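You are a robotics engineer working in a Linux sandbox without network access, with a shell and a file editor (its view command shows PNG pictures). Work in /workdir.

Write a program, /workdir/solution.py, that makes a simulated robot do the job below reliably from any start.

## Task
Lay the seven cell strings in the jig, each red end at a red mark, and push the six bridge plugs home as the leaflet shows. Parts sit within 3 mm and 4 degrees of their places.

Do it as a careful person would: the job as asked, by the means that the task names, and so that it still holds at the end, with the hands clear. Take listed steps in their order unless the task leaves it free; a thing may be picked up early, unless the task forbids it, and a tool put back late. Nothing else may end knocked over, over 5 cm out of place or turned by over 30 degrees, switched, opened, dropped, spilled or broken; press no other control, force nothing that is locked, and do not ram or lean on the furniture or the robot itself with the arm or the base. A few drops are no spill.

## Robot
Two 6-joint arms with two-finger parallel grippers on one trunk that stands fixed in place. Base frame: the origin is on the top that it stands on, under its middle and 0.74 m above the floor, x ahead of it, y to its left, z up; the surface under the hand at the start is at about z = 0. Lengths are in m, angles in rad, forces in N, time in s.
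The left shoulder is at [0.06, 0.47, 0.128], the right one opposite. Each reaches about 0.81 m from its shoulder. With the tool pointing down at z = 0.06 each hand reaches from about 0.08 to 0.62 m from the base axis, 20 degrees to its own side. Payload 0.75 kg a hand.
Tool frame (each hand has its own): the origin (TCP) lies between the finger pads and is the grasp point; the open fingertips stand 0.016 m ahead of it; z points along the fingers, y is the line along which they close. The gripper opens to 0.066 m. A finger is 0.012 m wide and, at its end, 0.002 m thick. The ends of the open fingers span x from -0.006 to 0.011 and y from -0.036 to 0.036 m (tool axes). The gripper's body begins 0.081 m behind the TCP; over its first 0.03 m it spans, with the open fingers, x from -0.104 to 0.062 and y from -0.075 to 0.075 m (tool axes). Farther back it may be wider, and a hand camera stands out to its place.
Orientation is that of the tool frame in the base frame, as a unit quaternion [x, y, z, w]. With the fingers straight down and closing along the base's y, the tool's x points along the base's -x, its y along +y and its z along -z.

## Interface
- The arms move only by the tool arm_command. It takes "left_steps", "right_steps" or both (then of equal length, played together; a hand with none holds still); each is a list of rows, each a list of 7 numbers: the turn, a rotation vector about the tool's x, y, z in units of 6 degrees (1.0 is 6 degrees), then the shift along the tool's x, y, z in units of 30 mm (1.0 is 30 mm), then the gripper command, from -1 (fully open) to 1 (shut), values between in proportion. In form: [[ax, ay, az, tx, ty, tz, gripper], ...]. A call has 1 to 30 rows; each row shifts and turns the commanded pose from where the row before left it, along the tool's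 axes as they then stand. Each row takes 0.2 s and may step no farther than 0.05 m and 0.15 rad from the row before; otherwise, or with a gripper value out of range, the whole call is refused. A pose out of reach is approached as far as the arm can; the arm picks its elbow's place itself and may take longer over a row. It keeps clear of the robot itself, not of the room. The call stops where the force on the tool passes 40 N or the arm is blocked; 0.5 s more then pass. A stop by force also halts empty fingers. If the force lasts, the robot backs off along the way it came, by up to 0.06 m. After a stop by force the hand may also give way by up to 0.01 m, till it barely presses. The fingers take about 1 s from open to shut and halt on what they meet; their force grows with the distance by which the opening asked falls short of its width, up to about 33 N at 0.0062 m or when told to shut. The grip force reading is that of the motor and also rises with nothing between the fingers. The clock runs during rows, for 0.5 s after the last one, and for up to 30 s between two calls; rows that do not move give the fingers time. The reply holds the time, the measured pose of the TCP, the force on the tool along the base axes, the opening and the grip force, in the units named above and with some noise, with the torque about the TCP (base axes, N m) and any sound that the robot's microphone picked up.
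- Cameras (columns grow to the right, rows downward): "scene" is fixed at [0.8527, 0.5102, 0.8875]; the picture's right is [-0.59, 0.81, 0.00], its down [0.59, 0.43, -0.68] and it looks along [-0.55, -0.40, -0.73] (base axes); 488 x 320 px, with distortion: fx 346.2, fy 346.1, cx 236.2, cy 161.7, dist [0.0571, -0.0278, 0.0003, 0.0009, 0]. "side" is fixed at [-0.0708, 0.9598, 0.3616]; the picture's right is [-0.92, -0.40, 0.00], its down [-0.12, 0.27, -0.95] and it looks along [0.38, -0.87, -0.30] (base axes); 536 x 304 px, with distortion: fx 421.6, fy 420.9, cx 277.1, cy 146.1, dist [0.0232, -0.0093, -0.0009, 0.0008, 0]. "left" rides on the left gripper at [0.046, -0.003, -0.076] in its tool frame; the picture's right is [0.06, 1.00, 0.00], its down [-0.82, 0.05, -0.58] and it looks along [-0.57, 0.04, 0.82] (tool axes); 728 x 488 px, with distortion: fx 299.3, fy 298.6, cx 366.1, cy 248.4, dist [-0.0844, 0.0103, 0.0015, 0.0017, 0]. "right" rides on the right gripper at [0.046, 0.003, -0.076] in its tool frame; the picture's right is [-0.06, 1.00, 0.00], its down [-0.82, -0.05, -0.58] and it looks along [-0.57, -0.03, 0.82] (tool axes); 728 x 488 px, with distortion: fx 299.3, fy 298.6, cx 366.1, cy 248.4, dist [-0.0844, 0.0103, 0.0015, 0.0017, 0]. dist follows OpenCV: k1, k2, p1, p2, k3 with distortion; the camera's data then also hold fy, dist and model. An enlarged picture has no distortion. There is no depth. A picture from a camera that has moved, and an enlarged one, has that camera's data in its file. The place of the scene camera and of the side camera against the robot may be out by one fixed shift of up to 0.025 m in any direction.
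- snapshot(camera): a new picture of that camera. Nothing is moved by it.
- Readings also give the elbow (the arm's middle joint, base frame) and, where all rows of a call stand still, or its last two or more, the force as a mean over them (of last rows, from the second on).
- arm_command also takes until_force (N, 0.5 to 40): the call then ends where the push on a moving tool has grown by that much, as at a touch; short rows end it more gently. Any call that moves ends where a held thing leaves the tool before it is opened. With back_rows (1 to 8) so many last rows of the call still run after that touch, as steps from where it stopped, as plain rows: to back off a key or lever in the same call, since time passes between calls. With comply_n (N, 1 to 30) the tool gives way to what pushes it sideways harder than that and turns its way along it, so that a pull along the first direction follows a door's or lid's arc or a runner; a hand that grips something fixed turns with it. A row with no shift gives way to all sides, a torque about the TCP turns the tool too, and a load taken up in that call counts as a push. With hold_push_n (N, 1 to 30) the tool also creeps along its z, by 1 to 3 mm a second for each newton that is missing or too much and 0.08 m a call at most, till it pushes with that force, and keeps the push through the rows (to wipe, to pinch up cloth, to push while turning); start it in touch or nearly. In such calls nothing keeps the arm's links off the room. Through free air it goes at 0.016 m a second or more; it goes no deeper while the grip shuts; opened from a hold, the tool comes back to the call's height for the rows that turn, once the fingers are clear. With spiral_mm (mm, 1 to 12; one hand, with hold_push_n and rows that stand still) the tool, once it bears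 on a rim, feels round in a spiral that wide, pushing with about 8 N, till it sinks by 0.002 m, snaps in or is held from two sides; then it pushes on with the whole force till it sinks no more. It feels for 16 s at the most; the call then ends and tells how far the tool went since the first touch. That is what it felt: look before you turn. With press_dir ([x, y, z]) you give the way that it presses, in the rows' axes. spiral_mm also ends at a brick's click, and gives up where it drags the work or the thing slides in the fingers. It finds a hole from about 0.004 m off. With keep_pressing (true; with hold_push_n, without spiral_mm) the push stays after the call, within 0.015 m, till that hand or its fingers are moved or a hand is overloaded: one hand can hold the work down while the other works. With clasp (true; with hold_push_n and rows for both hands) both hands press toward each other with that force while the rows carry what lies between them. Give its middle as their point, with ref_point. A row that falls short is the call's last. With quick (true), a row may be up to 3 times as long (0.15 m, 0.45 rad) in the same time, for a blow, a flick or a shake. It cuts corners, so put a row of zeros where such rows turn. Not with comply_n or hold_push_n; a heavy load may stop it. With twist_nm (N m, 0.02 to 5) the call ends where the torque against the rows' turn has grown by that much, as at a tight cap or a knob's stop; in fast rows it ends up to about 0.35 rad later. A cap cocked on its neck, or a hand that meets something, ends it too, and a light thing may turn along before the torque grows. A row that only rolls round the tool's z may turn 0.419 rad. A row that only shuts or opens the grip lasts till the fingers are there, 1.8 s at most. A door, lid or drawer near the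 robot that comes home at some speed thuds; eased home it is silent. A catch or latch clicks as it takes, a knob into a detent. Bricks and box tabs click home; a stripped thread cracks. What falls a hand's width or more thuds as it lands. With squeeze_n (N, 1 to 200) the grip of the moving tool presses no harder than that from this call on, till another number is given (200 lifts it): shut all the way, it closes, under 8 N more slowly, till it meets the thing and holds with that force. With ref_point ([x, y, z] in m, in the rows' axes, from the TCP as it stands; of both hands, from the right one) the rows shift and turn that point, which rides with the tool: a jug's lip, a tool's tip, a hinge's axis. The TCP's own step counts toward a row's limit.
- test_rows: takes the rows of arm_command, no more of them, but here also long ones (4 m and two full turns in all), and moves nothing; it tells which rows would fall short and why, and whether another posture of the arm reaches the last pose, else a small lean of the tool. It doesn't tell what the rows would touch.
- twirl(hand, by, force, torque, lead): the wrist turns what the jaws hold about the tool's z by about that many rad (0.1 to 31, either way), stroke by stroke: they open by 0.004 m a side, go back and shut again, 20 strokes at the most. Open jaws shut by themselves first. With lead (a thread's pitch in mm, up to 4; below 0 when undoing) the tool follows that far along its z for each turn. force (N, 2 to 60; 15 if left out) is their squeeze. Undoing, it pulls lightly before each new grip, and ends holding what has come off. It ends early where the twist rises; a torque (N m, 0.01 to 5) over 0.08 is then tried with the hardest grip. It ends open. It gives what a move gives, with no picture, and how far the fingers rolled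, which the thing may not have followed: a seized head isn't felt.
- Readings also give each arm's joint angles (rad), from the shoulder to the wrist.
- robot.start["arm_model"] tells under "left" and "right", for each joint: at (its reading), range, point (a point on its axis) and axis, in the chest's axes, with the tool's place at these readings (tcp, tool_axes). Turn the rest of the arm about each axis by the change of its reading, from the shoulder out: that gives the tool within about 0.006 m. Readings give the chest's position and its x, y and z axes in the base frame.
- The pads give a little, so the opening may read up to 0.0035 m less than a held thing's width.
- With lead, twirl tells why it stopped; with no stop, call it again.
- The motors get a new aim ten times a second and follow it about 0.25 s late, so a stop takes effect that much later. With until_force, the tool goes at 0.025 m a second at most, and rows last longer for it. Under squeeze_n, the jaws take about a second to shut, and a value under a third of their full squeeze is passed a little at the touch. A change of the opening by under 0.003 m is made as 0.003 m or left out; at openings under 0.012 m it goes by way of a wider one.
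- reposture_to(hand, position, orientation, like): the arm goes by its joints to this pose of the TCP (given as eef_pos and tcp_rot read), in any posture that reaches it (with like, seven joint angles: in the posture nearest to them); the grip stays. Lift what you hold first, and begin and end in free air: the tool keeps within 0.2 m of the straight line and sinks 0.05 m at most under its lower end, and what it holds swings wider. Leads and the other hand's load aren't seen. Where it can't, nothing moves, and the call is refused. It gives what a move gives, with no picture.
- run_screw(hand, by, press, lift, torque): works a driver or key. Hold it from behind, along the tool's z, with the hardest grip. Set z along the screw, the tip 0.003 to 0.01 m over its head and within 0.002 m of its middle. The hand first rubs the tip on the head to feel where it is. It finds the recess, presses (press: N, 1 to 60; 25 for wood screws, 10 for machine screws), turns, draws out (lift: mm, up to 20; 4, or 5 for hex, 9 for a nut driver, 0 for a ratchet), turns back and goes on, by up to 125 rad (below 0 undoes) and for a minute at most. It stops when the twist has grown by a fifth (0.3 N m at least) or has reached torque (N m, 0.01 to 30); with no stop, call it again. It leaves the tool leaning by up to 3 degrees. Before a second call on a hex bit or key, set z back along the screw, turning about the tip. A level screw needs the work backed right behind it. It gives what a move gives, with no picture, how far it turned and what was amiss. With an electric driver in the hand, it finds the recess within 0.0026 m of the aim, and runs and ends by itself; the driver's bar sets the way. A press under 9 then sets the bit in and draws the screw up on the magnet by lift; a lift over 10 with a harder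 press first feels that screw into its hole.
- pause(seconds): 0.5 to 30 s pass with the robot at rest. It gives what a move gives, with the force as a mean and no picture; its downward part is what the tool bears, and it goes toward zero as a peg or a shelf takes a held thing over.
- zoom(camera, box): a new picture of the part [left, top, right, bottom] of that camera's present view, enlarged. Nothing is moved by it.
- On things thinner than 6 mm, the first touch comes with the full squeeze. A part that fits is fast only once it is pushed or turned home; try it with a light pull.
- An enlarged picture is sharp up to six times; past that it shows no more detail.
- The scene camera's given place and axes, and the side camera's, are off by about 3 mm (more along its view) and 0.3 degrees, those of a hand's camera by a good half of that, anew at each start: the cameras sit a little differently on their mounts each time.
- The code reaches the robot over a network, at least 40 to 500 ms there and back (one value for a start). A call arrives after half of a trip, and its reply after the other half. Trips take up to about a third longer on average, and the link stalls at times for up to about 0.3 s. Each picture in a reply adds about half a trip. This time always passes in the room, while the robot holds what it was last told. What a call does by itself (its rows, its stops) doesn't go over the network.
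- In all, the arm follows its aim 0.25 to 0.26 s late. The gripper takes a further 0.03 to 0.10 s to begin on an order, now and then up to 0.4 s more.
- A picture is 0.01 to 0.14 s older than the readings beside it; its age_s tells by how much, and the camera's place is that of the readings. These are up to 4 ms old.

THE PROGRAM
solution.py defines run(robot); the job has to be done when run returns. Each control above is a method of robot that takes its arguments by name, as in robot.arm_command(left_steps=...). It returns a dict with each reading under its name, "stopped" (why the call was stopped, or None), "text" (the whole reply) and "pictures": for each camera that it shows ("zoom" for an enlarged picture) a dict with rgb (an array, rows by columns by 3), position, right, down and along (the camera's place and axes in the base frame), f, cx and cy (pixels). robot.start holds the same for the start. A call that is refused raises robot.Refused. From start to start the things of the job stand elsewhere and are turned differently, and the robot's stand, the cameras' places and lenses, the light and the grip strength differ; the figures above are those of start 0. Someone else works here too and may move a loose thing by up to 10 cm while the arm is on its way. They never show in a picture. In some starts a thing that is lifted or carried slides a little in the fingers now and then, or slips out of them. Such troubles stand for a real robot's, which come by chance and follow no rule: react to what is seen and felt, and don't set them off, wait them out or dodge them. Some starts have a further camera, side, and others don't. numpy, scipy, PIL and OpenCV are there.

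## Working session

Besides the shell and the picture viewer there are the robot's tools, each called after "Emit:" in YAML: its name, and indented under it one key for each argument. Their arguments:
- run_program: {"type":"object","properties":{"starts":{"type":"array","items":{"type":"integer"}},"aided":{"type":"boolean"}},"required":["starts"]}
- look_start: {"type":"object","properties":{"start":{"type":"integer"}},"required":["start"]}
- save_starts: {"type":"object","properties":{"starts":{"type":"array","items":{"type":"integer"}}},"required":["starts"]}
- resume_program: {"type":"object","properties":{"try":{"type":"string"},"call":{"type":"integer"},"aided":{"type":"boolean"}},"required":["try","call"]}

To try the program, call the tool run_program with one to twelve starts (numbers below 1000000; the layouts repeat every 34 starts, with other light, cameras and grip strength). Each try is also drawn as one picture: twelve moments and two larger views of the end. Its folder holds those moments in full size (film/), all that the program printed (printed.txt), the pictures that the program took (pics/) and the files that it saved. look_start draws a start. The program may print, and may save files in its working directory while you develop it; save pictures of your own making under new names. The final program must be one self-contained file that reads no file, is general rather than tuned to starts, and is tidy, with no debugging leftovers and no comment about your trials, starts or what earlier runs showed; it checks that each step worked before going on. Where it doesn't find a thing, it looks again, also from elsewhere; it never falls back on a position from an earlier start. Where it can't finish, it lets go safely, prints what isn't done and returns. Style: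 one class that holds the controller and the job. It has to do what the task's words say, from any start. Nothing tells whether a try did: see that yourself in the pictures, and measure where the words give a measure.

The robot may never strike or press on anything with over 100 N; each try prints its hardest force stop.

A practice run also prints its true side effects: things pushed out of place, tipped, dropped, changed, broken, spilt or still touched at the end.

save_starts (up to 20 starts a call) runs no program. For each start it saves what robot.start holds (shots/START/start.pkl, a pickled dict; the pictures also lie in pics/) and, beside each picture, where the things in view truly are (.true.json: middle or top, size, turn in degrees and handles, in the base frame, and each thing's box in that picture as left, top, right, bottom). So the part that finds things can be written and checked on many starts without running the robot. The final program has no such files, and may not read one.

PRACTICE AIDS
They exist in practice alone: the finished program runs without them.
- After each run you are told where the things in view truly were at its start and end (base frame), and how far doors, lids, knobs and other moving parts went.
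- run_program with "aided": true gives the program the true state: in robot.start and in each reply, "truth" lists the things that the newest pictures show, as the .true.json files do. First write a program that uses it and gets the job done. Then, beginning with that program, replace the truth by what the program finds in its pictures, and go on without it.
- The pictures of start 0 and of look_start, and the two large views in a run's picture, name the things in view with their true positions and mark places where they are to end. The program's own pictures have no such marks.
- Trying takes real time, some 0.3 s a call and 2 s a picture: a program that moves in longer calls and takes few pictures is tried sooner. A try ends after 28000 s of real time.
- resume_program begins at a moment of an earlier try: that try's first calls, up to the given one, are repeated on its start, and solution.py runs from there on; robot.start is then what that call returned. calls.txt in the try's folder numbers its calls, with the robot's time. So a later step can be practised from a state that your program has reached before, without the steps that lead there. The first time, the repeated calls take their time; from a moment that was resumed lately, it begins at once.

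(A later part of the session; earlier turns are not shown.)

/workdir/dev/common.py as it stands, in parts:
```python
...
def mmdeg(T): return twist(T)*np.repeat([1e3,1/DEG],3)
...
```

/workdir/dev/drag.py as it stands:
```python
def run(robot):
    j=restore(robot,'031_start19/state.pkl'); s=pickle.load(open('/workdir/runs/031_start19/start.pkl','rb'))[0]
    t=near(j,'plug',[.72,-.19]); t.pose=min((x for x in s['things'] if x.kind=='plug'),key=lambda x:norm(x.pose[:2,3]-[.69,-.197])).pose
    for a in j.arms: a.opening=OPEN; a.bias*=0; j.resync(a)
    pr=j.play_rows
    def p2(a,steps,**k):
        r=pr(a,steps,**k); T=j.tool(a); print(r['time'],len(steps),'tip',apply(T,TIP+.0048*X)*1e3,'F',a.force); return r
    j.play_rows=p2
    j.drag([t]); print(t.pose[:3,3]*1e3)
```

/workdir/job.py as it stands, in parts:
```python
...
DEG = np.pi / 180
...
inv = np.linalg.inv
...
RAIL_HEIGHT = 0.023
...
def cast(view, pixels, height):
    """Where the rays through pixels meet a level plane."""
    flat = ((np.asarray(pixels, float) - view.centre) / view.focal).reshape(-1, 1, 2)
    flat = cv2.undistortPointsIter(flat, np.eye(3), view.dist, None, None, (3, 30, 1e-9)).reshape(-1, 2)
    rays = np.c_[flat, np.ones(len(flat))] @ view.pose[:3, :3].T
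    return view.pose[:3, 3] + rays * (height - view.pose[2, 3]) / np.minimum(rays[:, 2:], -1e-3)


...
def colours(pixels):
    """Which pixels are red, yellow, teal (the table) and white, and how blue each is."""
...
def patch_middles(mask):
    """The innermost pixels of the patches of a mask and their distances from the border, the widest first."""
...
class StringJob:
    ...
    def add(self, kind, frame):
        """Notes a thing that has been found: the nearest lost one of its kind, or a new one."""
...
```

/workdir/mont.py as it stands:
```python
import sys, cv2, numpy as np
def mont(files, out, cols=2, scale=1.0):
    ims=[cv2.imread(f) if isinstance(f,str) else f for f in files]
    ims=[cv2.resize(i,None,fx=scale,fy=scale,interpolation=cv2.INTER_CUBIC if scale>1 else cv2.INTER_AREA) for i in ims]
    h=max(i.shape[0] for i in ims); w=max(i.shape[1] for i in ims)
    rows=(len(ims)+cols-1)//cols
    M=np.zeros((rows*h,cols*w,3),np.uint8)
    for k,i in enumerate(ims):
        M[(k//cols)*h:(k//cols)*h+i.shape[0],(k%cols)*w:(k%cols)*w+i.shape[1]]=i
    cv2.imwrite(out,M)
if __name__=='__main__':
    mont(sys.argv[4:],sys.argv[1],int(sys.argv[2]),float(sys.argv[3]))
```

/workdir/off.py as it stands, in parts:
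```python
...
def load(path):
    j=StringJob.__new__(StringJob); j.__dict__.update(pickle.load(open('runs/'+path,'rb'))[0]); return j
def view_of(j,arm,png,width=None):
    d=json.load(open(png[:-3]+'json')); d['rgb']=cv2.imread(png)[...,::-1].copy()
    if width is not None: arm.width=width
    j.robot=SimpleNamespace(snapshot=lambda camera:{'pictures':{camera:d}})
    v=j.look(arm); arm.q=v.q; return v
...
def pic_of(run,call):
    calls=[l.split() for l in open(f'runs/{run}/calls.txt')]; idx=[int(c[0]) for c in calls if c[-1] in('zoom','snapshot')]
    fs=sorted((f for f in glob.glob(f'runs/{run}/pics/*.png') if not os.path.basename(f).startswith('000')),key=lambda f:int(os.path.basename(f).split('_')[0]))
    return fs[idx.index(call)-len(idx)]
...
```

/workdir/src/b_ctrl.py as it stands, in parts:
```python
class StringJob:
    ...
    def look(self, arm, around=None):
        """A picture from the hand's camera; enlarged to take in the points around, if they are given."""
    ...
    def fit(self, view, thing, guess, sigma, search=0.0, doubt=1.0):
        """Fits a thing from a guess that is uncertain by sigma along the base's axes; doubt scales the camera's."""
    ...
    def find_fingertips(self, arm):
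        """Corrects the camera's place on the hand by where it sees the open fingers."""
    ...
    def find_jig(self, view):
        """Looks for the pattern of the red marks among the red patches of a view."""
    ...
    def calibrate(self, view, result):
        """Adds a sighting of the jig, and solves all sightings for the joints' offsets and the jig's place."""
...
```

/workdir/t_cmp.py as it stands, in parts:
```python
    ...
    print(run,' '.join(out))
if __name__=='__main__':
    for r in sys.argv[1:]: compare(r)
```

Emit:
run_program:
  starts: [5,7,9,10,11,12]

```text
start 5: the program ran to its end; ended at 1416 s after 852 calls; force stops 0; side effects: none; picture: runs/034_start5/film.png
truly, at the start (base frame, m): short cell string middle [0.253, 0.427, 0.011], turned -41.0 degrees; short cell string middle [0.43, 0.345, 0.011], turned 65.0 degrees; short cell string middle [0.413, 0.243, 0.011], turned 94.0 degrees; short cell string middle [0.374, 0.16, 0.011], turned -88.0 degrees; short cell string middle [0.282, -0.259, 0.011], turned 92.0 degrees; short cell string middle [0.33, -0.331, 0.011], turned -93.0 degrees; short cell string middle [0.397, -0.491, 0.011], turned 173.0 degrees; bridge plug middle [0.46, -0.282, 0.006], turned 78.0 degrees; bridge plug middle [0.503, -0.197, 0.009], turned 64.0 degrees; bridge plug middle [0.48, -0.393, 0.027], turned -91.0 degrees; bridge plug middle [0.652, -0.26, 0.006], turned -113.0 degrees; bridge plug middle [0.479, -0.455, 0.027], turned -91.0 degrees; bridge plug middle [0.608, -0.333, 0.006], turned 119.0 degrees; leaflet middle [0.637, 0.072, 0.133], turned -90.0 degrees; bridge plug holder middle [0.502, -0.394, 0.011], turned -91.0 degrees
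truly, at the end (base frame, m): short cell string middle [0.361, 0.041, 0.029], turned -90.0 degrees; short cell string middle [0.36, -0.003, 0.029], turned 90.0 degrees; short cell string middle [0.36, 0.086, 0.029], turned 90.0 degrees; short cell string middle [0.36, -0.049, 0.029], turned -90.0 degrees; short cell string middle [0.36, -0.092, 0.029], turned 90.0 degrees; short cell string middle [0.361, -0.183, 0.029], turned 90.0 degrees; short cell string middle [0.36, -0.138, 0.029], turned -90.0 degrees; bridge plug middle [0.256, -0.071, 0.028], turned -90.0 degrees; bridge plug middle [0.256, 0.02, 0.028], turned 90.0 degrees; bridge plug middle [0.464, -0.026, 0.028], turned -90.0 degrees; bridge plug middle [0.464, 0.064, 0.028], turned 90.0 degrees; bridge plug middle [0.464, -0.116, 0.028], turned -90.0 degrees; bridge plug middle [0.256, -0.16, 0.028], turned -90.0 degrees; bridge plug holder middle [0.501, -0.394, 0.011], turned -91.0 degrees
All strings are laid and all plugs are home.
{'survey': 2, 'fill': 13, 'pick': 17, 'put': 16, 'find_lost': 1, 'insert': 6, 'push_home': 6, 'drag': 1, 'inspect': 1} 268 pics

start 7: the program ran to its end; ended at 63 s after 33 calls; force stops 0; side effects: none; picture: runs/034_start7/film.png
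truly, at the start (base frame, m): short cell string middle [0.494, 0.496, 0.011], turned -93.0 degrees; short cell string middle [0.319, 0.382, 0.011], turned -101.0 degrees; short cell string middle [0.337, 0.296, 0.011], turned 95.0 degrees; short cell string middle [0.355, 0.223, 0.011], turned -89.0 degrees; short cell string middle [0.276, -0.203, 0.011], turned 85.0 degrees; short cell string middle [0.225, -0.291, 0.011], turned -95.0 degrees; short cell string middle [0.357, -0.433, 0.011], turned 19.0 degrees; bridge plug middle [0.466, -0.233, 0.027], turned -89.0 degrees; bridge plug middle [0.627, -0.18, 0.006], turned 121.0 degrees; bridge plug middle [0.467, -0.295, 0.027], turned -89.0 degrees; bridge plug middle [0.624, -0.266, 0.006], turned 83.0 degrees; bridge plug middle [0.485, -0.441, 0.006], turned 107.0 degrees; bridge plug middle [0.573, -0.403, 0.006], turned -159.0 degrees; bridge plug holder middle [0.489, -0.295, 0.011], turned -89.0 degrees; leaflet middle [0.612, 0.15, 0.133], turned -84.0 degrees
truly, at the end (base frame, m): short cell string middle [0.494, 0.496, 0.011], turned -93.0 degrees; short cell string middle [0.319, 0.382, 0.011], turned -101.0 degrees; short cell string middle [0.337, 0.296, 0.011], turned 95.0 degrees; short cell string middle [0.355, 0.223, 0.011], turned -89.0 degrees; short cell string middle [0.276, -0.203, 0.011], turned 85.0 degrees; short cell string middle [0.225, -0.291, 0.011], turned -95.0 degrees; short cell string middle [0.357, -0.433, 0.011], turned 19.0 degrees; bridge plug middle [0.466, -0.233, 0.027], turned -89.0 degrees; bridge plug middle [0.627, -0.18, 0.006], turned 121.0 degrees; bridge plug middle [0.467, -0.295, 0.027], turned -89.0 degrees; bridge plug middle [0.624, -0.266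, 0.006], turned 83.0 degrees; bridge plug middle [0.485, -0.441, 0.006], turned 107.0 degrees; bridge plug middle [0.573, -0.403, 0.006], turned -159.0 degrees; bridge plug holder middle [0.489, -0.295, 0.011], turned -89.0 degrees; leaflet middle [0.612, 0.15, 0.133], turned -84.0 degrees
Not done: the string of lane 1, the string of lane 3, the string of lane 5, the string of lane 7, the string of lane 2, the string of lane 4, the string of lane 6, bridge plug 1, bridge plug 2, bridge plug 3, bridge plug 4, bridge plug 5, bridge plug 6
{} 14 pics

start 9: the program ran to its end; ended at 1233 s after 799 calls; force stops 0; side effects: none; picture: runs/034_start9/film.png
truly, at the start (base frame, m): short cell string middle [0.361, 0.441, 0.011], turned -123.0 degrees; short cell string middle [0.354, 0.324, 0.011], turned 92.0 degrees; short cell string middle [0.298, 0.244, 0.011], turned -81.0 degrees; short cell string middle [0.361, 0.172, 0.011], turned -89.0 degrees; short cell string middle [0.311, -0.261, 0.011], turned 89.0 degrees; short cell string middle [0.314, -0.387, 0.011], turned -91.0 degrees; short cell string middle [0.321, -0.496, 0.011], turned -114.0 degrees; bridge plug middle [0.408, -0.283, 0.006], turned 103.0 degrees; bridge plug middle [0.522, -0.301, 0.027], turned -90.0 degrees; bridge plug middle [0.478, -0.363, 0.027], turned -90.0 degrees; bridge plug middle [0.618, -0.343, 0.006], turned -37.0 degrees; bridge plug middle [0.452, -0.528, 0.006], turned 134.0 degrees; bridge plug middle [0.621, -0.461, 0.006], turned 132.0 degrees; leaflet middle [0.629, 0.104, 0.133], turned -90.0 degrees; bridge plug holder middle [0.5, -0.363, 0.011], turned -90.0 degrees
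truly, at the end (base frame, m): short cell string middle [0.36, 0.087, 0.029], turned 90.0 degrees; short cell string middle [0.36, -0.004, 0.029], turned 90.0 degrees; short cell string middle [0.36, -0.048, 0.029], turned -90.0 degrees; short cell string middle [0.361, 0.043, 0.029], turned -90.0 degrees; short cell string middle [0.361, -0.092, 0.029], turned 90.0 degrees; short cell string middle [0.36, -0.183, 0.029], turned 90.0 degrees; short cell string middle [0.36, -0.137, 0.029], turned -90.0 degrees; bridge plug middle [0.256, -0.071, 0.028], turned -90.0 degrees; bridge plug middle [0.464, -0.025, 0.028], turned -90.0 degrees; bridge plug middle [0.464, -0.116, 0.028], turned -90.0 degrees; bridge plug middle [0.256, -0.161, 0.028], turned 90.0 degrees; bridge plug middle [0.464, 0.065, 0.028], turned 90.0 degrees; bridge plug middle [0.256, 0.019, 0.028], turned 90.0 degrees; bridge plug holder middle [0.499, -0.363, 0.011], turned -90.0 degrees
All strings are laid and all plugs are home.
{'survey': 1, 'fill': 13, 'pick': 17, 'put': 18, 'insert': 6, 'push_home': 6, 'inspect': 1} 219 pics

start 10: the program ran to its end; ended at 1309 s after 803 calls; force stops 0; side effects: none; picture: runs/034_start10/film.png
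truly, at the start (base frame, m): short cell string middle [0.374, 0.498, 0.011], turned 45.0 degrees; short cell string middle [0.316, 0.373, 0.011], turned 96.0 degrees; short cell string middle [0.234, 0.289, 0.011], turned 92.0 degrees; short cell string middle [0.24, 0.218, 0.011], turned -99.0 degrees; short cell string middle [0.276, -0.218, 0.011], turned 89.0 degrees; short cell string middle [0.301, -0.297, 0.011], turned -89.0 degrees; short cell string middle [0.297, -0.463, 0.011], turned -31.0 degrees; bridge plug middle [0.516, -0.106, 0.006], turned 130.0 degrees; bridge plug middle [0.582, -0.173, 0.006], turned 118.0 degrees; bridge plug middle [0.428, -0.313, 0.027], turned -90.0 degrees; bridge plug middle [0.472, -0.313, 0.027], turned -90.0 degrees; bridge plug middle [0.509, -0.438, 0.006], turned 163.0 degrees; bridge plug middle [0.582, -0.28, 0.006], turned 84.0 degrees; leaflet middle [0.567, 0.193, 0.133], turned -87.0 degrees; bridge plug holder middle [0.45, -0.313, 0.011], turned -90.0 degrees
truly, at the end (base frame, m): short cell string middle [0.31, 0.001, 0.029], turned -90.0 degrees; short cell string middle [0.311, 0.137, 0.029], turned 90.0 degrees; short cell string middle [0.311, 0.092, 0.029], turned -90.0 degrees; short cell string middle [0.311, 0.047, 0.029], turned 90.0 degrees; short cell string middle [0.311, -0.043, 0.029], turned 90.0 degrees; short cell string middle [0.309, -0.132, 0.029], turned 90.0 degrees; short cell string middle [0.311, -0.088, 0.029], turned -90.0 degrees; bridge plug middle [0.206, -0.021, 0.028], turned -90.0 degrees; bridge plug middle [0.206, 0.07, 0.028], turned -90.0 degrees; bridge plug middle [0.414, -0.066, 0.028], turned -90.0 degrees; bridge plug middle [0.414, 0.024, 0.028],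 turned -90.0 degrees; bridge plug middle [0.414, 0.115, 0.028], turned 90.0 degrees; bridge plug middle [0.206, -0.111, 0.028], turned -90.0 degrees; bridge plug holder middle [0.447, -0.315, 0.011], turned -90.0 degrees; leaflet middle [0.567, 0.193, 0.133], turned -87.0 degrees
All strings are laid and all plugs are home.
{'survey': 1, 'fill': 13, 'pick': 17, 'put': 17, 'insert': 6, 'push_home': 6, 'inspect': 1} 227 pics

start 11: the program ran to its end; ended at 1225 s after 744 calls; force stops 0; side effects: none; picture: runs/034_start11/film.png
truly, at the start (base frame, m): short cell string middle [0.381, 0.487, 0.011], turned -55.0 degrees; short cell string middle [0.305, 0.38, 0.011], turned -92.0 degrees; short cell string middle [0.328, 0.303, 0.011], turned 85.0 degrees; short cell string middle [0.335, 0.23, 0.011], turned -95.0 degrees; short cell string middle [0.247, -0.229, 0.011], turned 91.0 degrees; short cell string middle [0.293, -0.29, 0.011], turned -89.0 degrees; short cell string middle [0.313, -0.454, 0.011], turned -149.0 degrees; bridge plug middle [0.431, -0.186, 0.006], turned 114.0 degrees; bridge plug middle [0.536, -0.203, 0.006], turned 168.0 degrees; bridge plug middle [0.428, -0.313, 0.027], turned -90.0 degrees; bridge plug middle [0.595, -0.177, 0.006], turned -1.0 degrees; bridge plug middle [0.423, -0.445, 0.006], turned -93.0 degrees; bridge plug middle [0.59, -0.3, 0.006], turned 66.0 degrees; leaflet middle [0.575, 0.095, 0.133], turned -93.0 degrees; bridge plug holder middle [0.45, -0.313, 0.011], turned -90.0 degrees
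truly, at the end (base frame, m): short cell string middle [0.31, 0.093, 0.029], turned -90.0 degrees; short cell string middle [0.311, 0.001, 0.029], turned -90.0 degrees; short cell string middle [0.311, 0.136, 0.029], turned 90.0 degrees; short cell string middle [0.309, 0.047, 0.029], turned 90.0 degrees; short cell string middle [0.31, -0.132, 0.029], turned 90.0 degrees; short cell string middle [0.31, -0.042, 0.029], turned 90.0 degrees; short cell string middle [0.31, -0.088, 0.029], turned -90.0 degrees; bridge plug middle [0.206, 0.07, 0.028], turned -90.0 degrees; bridge plug middle [0.206, -0.111, 0.028], turned -90.0 degrees; bridge plug middle [0.414, -0.066, 0.028], turned -90.0 degrees; bridge plug middle [0.414, 0.024, 0.028], turned -90.0 degrees; bridge plug middle [0.414, 0.115, 0.028], turned 90.0 degrees; bridge plug middle [0.206, -0.021, 0.028], turned -90.0 degrees; bridge plug holder middle [0.45, -0.313, 0.011], turned -90.0 degrees; leaflet middle [0.575, 0.095, 0.133], turned -93.0 degrees
All strings are laid and all plugs are home.
{'survey': 2, 'fill': 13, 'pick': 20, 'put': 22, 'find_lost': 1, 'insert': 7, 'push_home': 6, 'drag': 1, 'inspect': 1} 231 pics

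start 12: the program ran to its end; ended at 74 s after 37 calls; force stops 0; side effects: none; picture: runs/034_start12/film.png
truly, at the start (base frame, m): short cell string middle [0.212, 0.397, 0.011], turned 173.0 degrees; short cell string middle [0.404, 0.408, 0.011], turned 14.0 degrees; short cell string middle [0.382, 0.27, 0.011], turned 83.0 degrees; short cell string middle [0.331, 0.186, 0.011], turned -104.0 degrees; short cell string middle [0.285, -0.26, 0.011], turned 90.0 degrees; short cell string middle [0.336, -0.389, 0.011], turned -94.0 degrees; short cell string middle [0.285, -0.518, 0.011], turned 127.0 degrees; bridge plug middle [0.423, -0.256, 0.006], turned -81.0 degrees; bridge plug middle [0.66, -0.291, 0.006], turned 120.0 degrees; bridge plug middle [0.478, -0.363, 0.027], turned -90.0 degrees; bridge plug middle [0.522, -0.363, 0.027], turned -90.0 degrees; bridge plug middle [0.42, -0.489, 0.006], turned 23.0 degrees; bridge plug middle [0.511, -0.507, 0.006], turned -134.0 degrees; leaflet middle [0.63, 0.09, 0.133], turned -92.0 degrees; bridge plug holder middle [0.5, -0.363, 0.011], turned -90.0 degrees
truly, at the end (base frame, m): short cell string middle [0.212, 0.397, 0.011], turned 173.0 degrees; short cell string middle [0.404, 0.408, 0.011], turned 14.0 degrees; short cell string middle [0.382, 0.27, 0.011], turned 83.0 degrees; short cell string middle [0.331, 0.186, 0.011], turned -104.0 degrees; short cell string middle [0.285, -0.26, 0.011], turned 90.0 degrees; short cell string middle [0.336, -0.389, 0.011], turned -94.0 degrees; short cell string middle [0.285, -0.518, 0.011], turned 127.0 degrees; bridge plug middle [0.423, -0.256, 0.006], turned -81.0 degrees; bridge plug middle [0.66, -0.291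, 0.006], turned 120.0 degrees; bridge plug middle [0.478, -0.363, 0.027], turned -90.0 degrees; bridge plug middle [0.522, -0.363, 0.027], turned -90.0 degrees; bridge plug middle [0.42, -0.489, 0.006], turned 23.0 degrees; bridge plug middle [0.511, -0.507, 0.006], turned -134.0 degrees; bridge plug holder middle [0.5, -0.363, 0.011], turned -90.0 degrees
Not done: the string of lane 1, the string of lane 3, the string of lane 5, the string of lane 7, the string of lane 2, the string of lane 4, the string of lane 6, bridge plug 1, bridge plug 2, bridge plug 3, bridge plug 4, bridge plug 5, bridge plug 6
{} 16 pics
```

```bash
cd /workdir && cat runs/034_start7/trace.txt runs/034_start12/trace.txt; cut -d' ' -f2,4 runs/034_start7/calls.txt | tr '\n' ';'; ls runs/034_start7/pics/*.png runs/034_start12/pics/*.png | xargs -n1 basename | tr '\n' ' '; python3 mont.py v/m.png 4 0.45 $(ls runs/034_start7/pics/0*_{left,right}.png | grep -v 000_ | sort | tail -12)
```

```text
   6.6   add -> jig [347.1   6.9  12.8] z [-0.1 -0.   1. ]
  59.6  prepare -> (False, {'jig': 1, 'string': 0, 'plug': 0, 'holder': 0, 'leaflet': 0})
   6.9   add -> jig [361.6 -43.5  19.1] z [0. 0. 1.]
  68.3  prepare -> (False, {'jig': 1, 'string': 0, 'plug': 0, 'holder': 0, 'leaflet': 0})
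0.9 reposture_to;1.8 reposture_to;4.4 arm_command;6.6 arm_command;6.8 snapshot;7.0 snapshot;11.2 arm_command;11.4 snapshot;14.5 arm_command;14.6 snapshot;17.7 arm_command;17.8 snapshot;21.3 arm_command;21.4 snapshot;28.5 arm_command;29.3 arm_command;29.4 snapshot;33.2 arm_command;37.3 arm_command;37.4 snapshot;37.7 snapshot;42.3 arm_command;42.4 snapshot;45.2 arm_command;45.3 snapshot;48.3 arm_command;48.4 snapshot;51.9 arm_command;52.0 snapshot;58.8 arm_command;59.6 arm_command;59.7 snapshot;63.4 arm_command;000_left.png 000_right.png 000_scene.png 000_side.png 006_left.png 007_left.png 009_left.png 012_left.png 014_left.png 017_left.png 021_left.png 025_right.png 026_right.png 029_right.png 030_right.png 033_right.png 035_right.png 038_right.png 040_right.png 044_right.png 000_left.png 000_right.png 000_scene.png 000_side.png 006_left.png 007_left.png 009_left.png 012_left.png 014_left.png 017_left.png 021_left.png 025_right.png 026_right.png 028_right.png 031_right.png 034_right.png 036_right.png 040_right.png 
```

View /workdir/v/m.png

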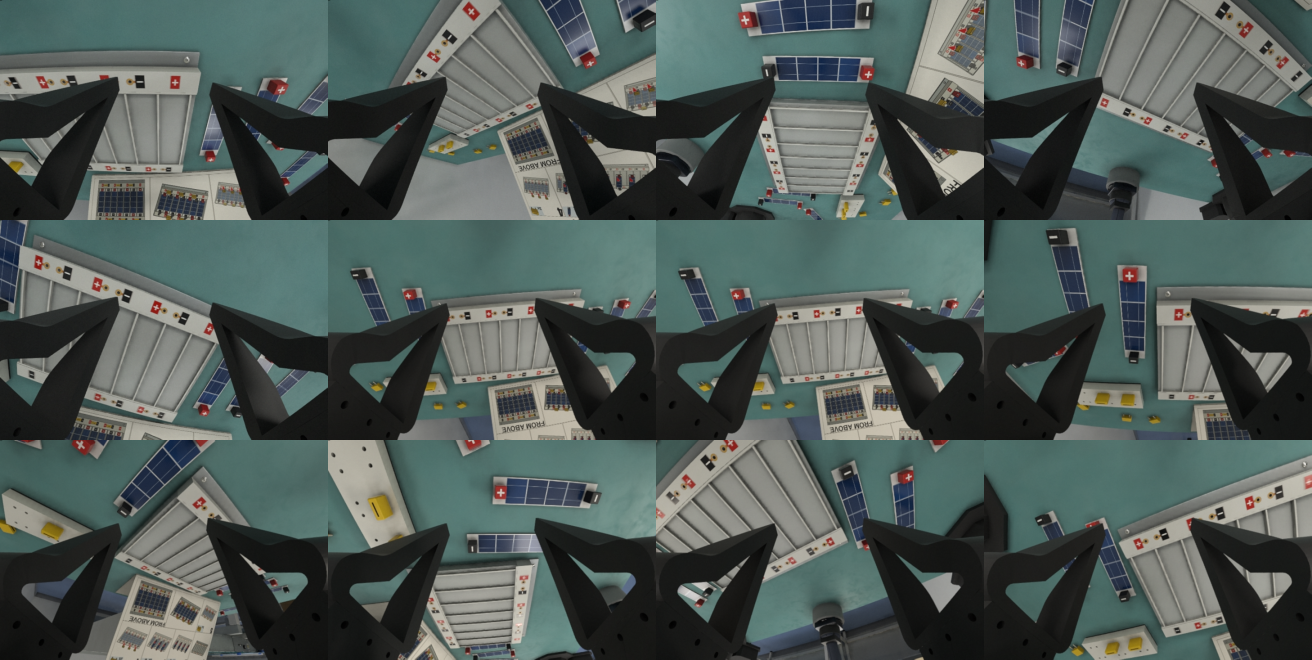

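```bash
cd /workdir && cat > t_cal.py <<'E'
from off import *
import re
def replay(run):
    fs=sorted(glob.glob(f'runs/{run}/pics/*.png'),key=lambda f:int(os.path.basename(f).split('_')[0]))
    def pic(f):
        d=json.load(open(f[:-3]+'json')); d['rgb']=cv2.imread(f)[...,::-1].copy(); return d
    j=load(run+'/start.pkl'); j.things=[]; j.jig=None; j.sightings=[]
    for a in j.arms: a.offset=np.zeros(6); a.mount=a.read_mount; a.width=.066; a.held=None
    calls=[l.split() for l in open(f'runs/{run}/calls.txt')]
    q={a.name:[f for f in fs if f.endswith(a.name+'.png') and '000_' not in f] for a in j.arms}
    return j,q,pic
if __name__=='__main__':
  for run in sys.argv[1:]:
    j,q,pic=replay(run)
    for a in j.arms:
        print(a.name,[os.path.basename(f) for f in q[a.name]])
        def lk(f):
            j.robot=SimpleNamespace(snapshot=lambda camera:{'pictures':{camera:pic(f)}}); return j.look(a)
        lk(q[a.name][0]); print('tips',j.find_fingertips(a),mmdeg(inv(a.read_mount)@a.mount))
        for k,f in enumerate(q[a.name][1:7]):
            v=lk(f); r0=j.find_jig(v)
            s=f'free {r0.share:.2f} {r0.count} {mmdeg(r0.pose)}' if r0 else 'free None'
            if k==0: r=r0; j.jig=j.jig or j.add('jig',r.pose)
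            else: r=j.fit(v,j.jig,j.jig.pose,np.full(6,1e-4),.015,4); s+=f' | {r.share:.2f} {r.count} {mmdeg(r.pose)}'
            if r.share>.5: j.calibrate(v,r)
            print(s,a.offset/DEG)
E
python3 t_cal.py 034_start7 034_start12
```

```text
left ['006_left.png', '007_left.png', '009_left.png', '012_left.png', '014_left.png', '017_left.png', '021_left.png']
tips True [ 0.19  0.89  5.18 -0.    0.    0.  ]
free 0.91 248 [347.06   6.88  12.83  -0.59   3.33   1.47] [-0.27 -0.24 -0.05  1.89  0.34 -0.09]
free None | 0.93 147 [362.63  11.51  21.4   -0.32   1.37   1.9 ] [-0.   -0.26  0.02  3.37 -0.1   0.84]
free 0.92 196 [368.62  11.44  24.43   0.11  -0.01   0.77] | 0.92 196 [368.63  11.44  24.43   0.11  -0.01   0.77] [-0.   -0.58  0.45  3.38 -0.25  0.55]
free 0.85 229 [367.27  11.58  25.39  -0.06  -0.07   1.01] | 0.85 229 [367.28  11.57  25.39  -0.06  -0.07   1.01] [ 0.   -0.18  0.03  3.4  -0.21  0.58]
free 0.88 196 [369.46  10.2   24.99  -0.09  -0.31   0.98] | 0.88 196 [369.46  10.19  24.99  -0.09  -0.3    0.98] [-0.    0.06 -0.19  3.39 -0.17  0.63]
free 0.92 220 [369.57  10.09  23.56  -0.05  -0.03   1.  ] | 0.92 220 [369.57  10.09  23.56  -0.05  -0.03   1.  ] [-0.    0.07 -0.32  3.39 -0.04  0.63]
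right ['025_right.png', '026_right.png', '028_right.png', '031_right.png', '034_right.png', '036_right.png', '040_right.png']
tips True [ 1.53  0.28 -0.5  -0.    0.   -0.01]
free 0.75 146 [ 378.23 -109.61   31.27   -4.44   -1.94    0.1 ] [ 1.83  4.42 -5.86  3.83 -6.43  2.12]
free None | 0.25 39 [362.37  -8.64  25.49   0.76  -0.03  -1.26] [ 1.83  4.42 -5.86  3.83 -6.43  2.12]
free None | 0.24 52 [365.53  -2.68  40.21   3.62  -0.55  -1.49] [ 1.83  4.42 -5.86  3.83 -6.43  2.12]
free 0.66 173 [402.35  48.41  39.54   2.7   -3.45  -0.41] | 0.13 32 [370.61  -5.83  19.8   -3.01  -0.08  -1.57] [ 1.83  4.42 -5.86  3.83 -6.43  2.12]
free 0.79 96 [385.97  55.72  24.86   3.37  -2.8   -0.19] | 0.22 55 [364.82  -1.89  17.65   2.95   0.13  -0.25] [ 1.83  4.42 -5.86  3.83 -6.43  2.12]
free None | 0.23 47 [349.72  -7.82  21.65  -2.07   0.61  -1.13] [ 1.83  4.42 -5.86  3.83 -6.43  2.12]
left ['006_left.png', '007_left.png', '009_left.png', '012_left.png', '014_left.png', '017_left.png', '021_left.png']
tips True [-0.22 -0.08 -2.61 -0.    0.    0.  ]
free 0.90 201 [361.62 -43.54  19.11   1.57  -0.09  -1.26] [ 0.    0.01 -0.35 -0.56 -1.13 -0.01]
free 0.91 185 [361.27 -53.    23.42  -0.03  -0.01  -1.21] | 0.91 185 [361.27 -53.    23.42  -0.03  -0.01  -1.21] [-0.   -0.18 -0.12 -0.55 -1.15 -0.6 ]
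free 0.92 165 [362.45 -49.14  23.22   0.24   0.01  -0.57] | 0.91 203 [362.43 -49.15  23.22   0.24   0.02  -0.58] [-0.   -0.5   0.38 -0.52 -1.39 -1.17]
free 0.88 216 [363.18 -47.42  24.14   0.2   -0.14  -0.07] | 0.89 218 [363.18 -47.43  24.13   0.2   -0.14  -0.07] [-0.   -0.56  0.47 -0.57 -1.42 -1.08]
free 0.88 198 [363.85 -48.2   24.8    0.09  -0.3   -0.1 ] | 0.88 198 [363.86 -48.2   24.8    0.09  -0.29  -0.11] [-0.   -0.28  0.09 -0.6  -1.29 -1.07]
free 0.93 213 [362.52 -49.83  23.93  -0.01  -0.02  -0.12] | 0.93 212 [362.51 -49.83  23.93  -0.01  -0.02  -0.12] [-0.   -0.25  0.03 -0.61 -1.26 -1.05]
right ['025_right.png', '026_right.png', '029_right.png', '030_right.png', '033_right.png', '035_right.png', '038_right.png', '040_right.png', '044_right.png']
tips True [-0.08 -1.43 -3.1   0.   -0.    0.01]Traceback (most recent call last):
  File "/workdir/t_cal.py", line 25, in <module>
    if r.share>.5: j.calibrate(v,r)
       ^^^^^^^
AttributeError: 'NoneType' object has no attribute 'share'
```

```bash
cd /workdir && cat > t_a.py <<'E'
from t_cal import *
ims=[]
for run,k in (('034_start7',1),('034_start12',1),('034_start12',3)):
    j,q,pic=replay(run); a=j.right
    def lk(f):
        j.robot=SimpleNamespace(snapshot=lambda camera:{'pictures':{camera:pic(f)}}); return j.look(a)
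    lk(q[a.name][0]); j.find_fingertips(a); v=lk(q[a.name][k])
    px=patch_middles(colours(v.image).red)[0][:30]; print(run,len(px)); print((cast(v,px,RAIL_HEIGHT)[:,:2]*1e3).round().tolist())
    fit=j.fit
    def f2(*x): r=fit(*x); print('  ',mmdeg(x[2]),f'{r.share:.2f} {r.count}',mmdeg(r.pose)); return r
    j.fit=f2; j.find_jig(v)
    im=v.image[...,2::-1].astype(np.uint8).copy()
    for p in px: cv2.circle(im,tuple(p.astype(int)),6,(0,255,0),1)
    ims.append(im)
from mont import mont; mont(ims,'v/m.png',2,.9)
E
python3 t_a.py
```

```text
034_start7 12
[[222.0, -220.0], [264.0, 227.0], [275.0, -65.0], [270.0, 23.0], [499.0, -112.0], [488.0, -18.0], [479.0, 69.0], [262.0, 107.0], [709.0, 166.0], [285.0, -155.0], [715.0, 209.0], [602.0, 161.0]]
   [365.15  67.34  34.72  -0.12   1.38   1.96] 0.87 132 [377.95  69.77  17.58  -4.35  -1.91   0.15]
   [377.11 -19.05  24.95  -4.69  -1.9    0.55] 0.90 205 [378.32 -19.94  24.1   -4.38  -2.01   0.14]
   [ 380.58 -108.44   29.22   -5.19   -2.55    0.36] 0.78 182 [ 378.44 -109.68   30.97   -4.42   -2.02    0.13]
   [353.93 150.87  45.92   0.44   4.19   1.52] 0.49 41 [353.43 150.04  44.92  -2.6    5.74   1.15]
   [363.63  66.95  36.92   0.39   1.86   2.16] 0.87 132 [377.92  69.77  17.62  -4.35  -1.9    0.15]
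   [377.08 -19.05  24.99  -4.71  -1.88   0.56] 0.90 205 [378.32 -19.94  24.1   -4.38  -2.01   0.14]
   [377.07 -19.05  25.01  -4.72  -1.86   0.56] 0.90 205 [378.32 -19.94  24.1   -4.38  -2.01   0.14]
   [ 380.54 -108.42   29.42   -5.28   -2.49    0.39] 0.78 182 [ 378.44 -109.68   30.97   -4.42   -2.02    0.13]
   [374.33  69.73  19.55  -4.96  -1.59   0.5 ] 0.88 133 [378.07  69.77  17.37  -4.39  -1.97   0.15]
   [575.57  40.53  35.41   2.92  -2.2   10.17] 0.47 119 [580.53  40.46  32.32   2.4   -2.58   9.26]
   [377.08 -19.05  24.99  -4.71  -1.87   0.56] 0.90 205 [378.32 -19.94  24.1   -4.38  -2.     0.14]
   [377.06 -19.05  25.01  -4.73  -1.88   0.56] 0.90 205 [378.32 -19.94  24.1   -4.38  -2.01   0.14]
   [ 380.52 -108.41   29.45   -5.31   -2.5     0.38] 0.78 182 [ 378.44 -109.68   30.98   -4.42   -2.02    0.13]
034_start12 14
[[207.0, -239.0], [279.0, 288.0], [243.0, 7.0], [248.0, -82.0], [239.0, 98.0], [248.0, -170.0], [446.0, 61.0], [447.0, -28.0], [448.0, -115.0], [681.0, 145.0], [699.0, 191.0], [718.0, 240.0], [587.0, 153.0], [572.0, 115.0]]
   [344.89  57.46  21.87   0.8    1.06   2.97] 0.75 180 [345.92  57.    22.     1.61   1.59   2.8 ]
   [348.98 -32.74  20.11   1.52   1.01   2.89] 0.92 244 [350.26 -32.86  19.55   1.48   1.59   2.81]
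   [344.89  57.46  21.86   0.79   1.06   2.97] 0.75 180 [345.93  57.    22.02   1.62   1.59   2.8 ]
   [348.98 -32.74  20.11   1.52   1.01   2.88] 0.92 244 [350.26 -32.86  19.55   1.48   1.59   2.81]
   [ 353.36 -122.62   17.68    1.9     1.22    2.84] 0.71 191 [ 354.47 -122.73   17.44    1.39    1.66    2.8 ]
   [348.98 -32.74  20.1    1.49   1.01   2.86] 0.92 244 [350.25 -32.86  19.55   1.48   1.59   2.81]
   [ 353.34 -122.62   17.71    1.84    1.22    2.81] 0.71 191 [ 354.47 -122.73   17.44    1.39    1.66    2.8 ]
   [344.9   57.47  21.81   0.67   1.05   2.93] 0.75 180 [345.93  57.    22.02   1.62   1.59   2.8 ]
   [348.96 -32.73  20.11   1.48   1.     2.86] 0.92 244 [350.26 -32.86  19.55   1.48   1.59   2.81]
   [348.96 -32.73  20.11   1.47   1.     2.86] 0.92 244 [350.26 -32.86  19.55   1.48   1.59   2.81]
   [ 350.86 -122.78   19.8     1.85    1.49    2.23] 0.71 191 [ 354.47 -122.73   17.45    1.39    1.66    2.8 ]
034_start12 10
[[209.0, -246.0], [247.0, -83.0], [242.0, 9.0], [372.0, 177.0], [253.0, -172.0], [238.0, 101.0], [450.0, -28.0], [453.0, -117.0], [279.0, 279.0], [239.0, -508.0]]
   [343.38  57.27  25.16   1.04   1.48   2.89] 0.67 146 [343.2   57.09  25.93   1.88   1.26   3.08]
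   [348.45 -32.07  22.62   1.3    1.39   3.05] 0.85 228 [348.   -32.77  22.97   1.71   1.25   3.06]
   [ 353.15 -121.81   20.83    0.83    1.27    3.13] 0.63 194 [ 352.75 -122.63   20.32    1.7     1.28    3.04]
   [343.38  57.25  25.14   0.99   1.48   2.87] 0.67 146 [343.2   57.09  25.87   1.84   1.25   3.08]
   [348.44 -32.07  22.62   1.27   1.39   3.04] 0.85 228 [348.   -32.77  22.97   1.71   1.25   3.06]
   [348.45 -32.07  22.62   1.3    1.4    3.06] 0.85 228 [348.   -32.77  22.97   1.71   1.25   3.06]
   [ 353.15 -121.8    20.83    0.82    1.27    3.14] 0.62 193 [ 352.73 -122.64   20.44    1.67    1.31    3.04]
   [348.44 -32.06  22.63   1.26   1.39   3.04] 0.85 228 [348.   -32.77  22.97   1.71   1.25   3.06]
   [ 353.13 -121.8    20.91    0.71    1.25    3.11] 0.62 193 [ 352.72 -122.64   20.44    1.67    1.32    3.04]
```

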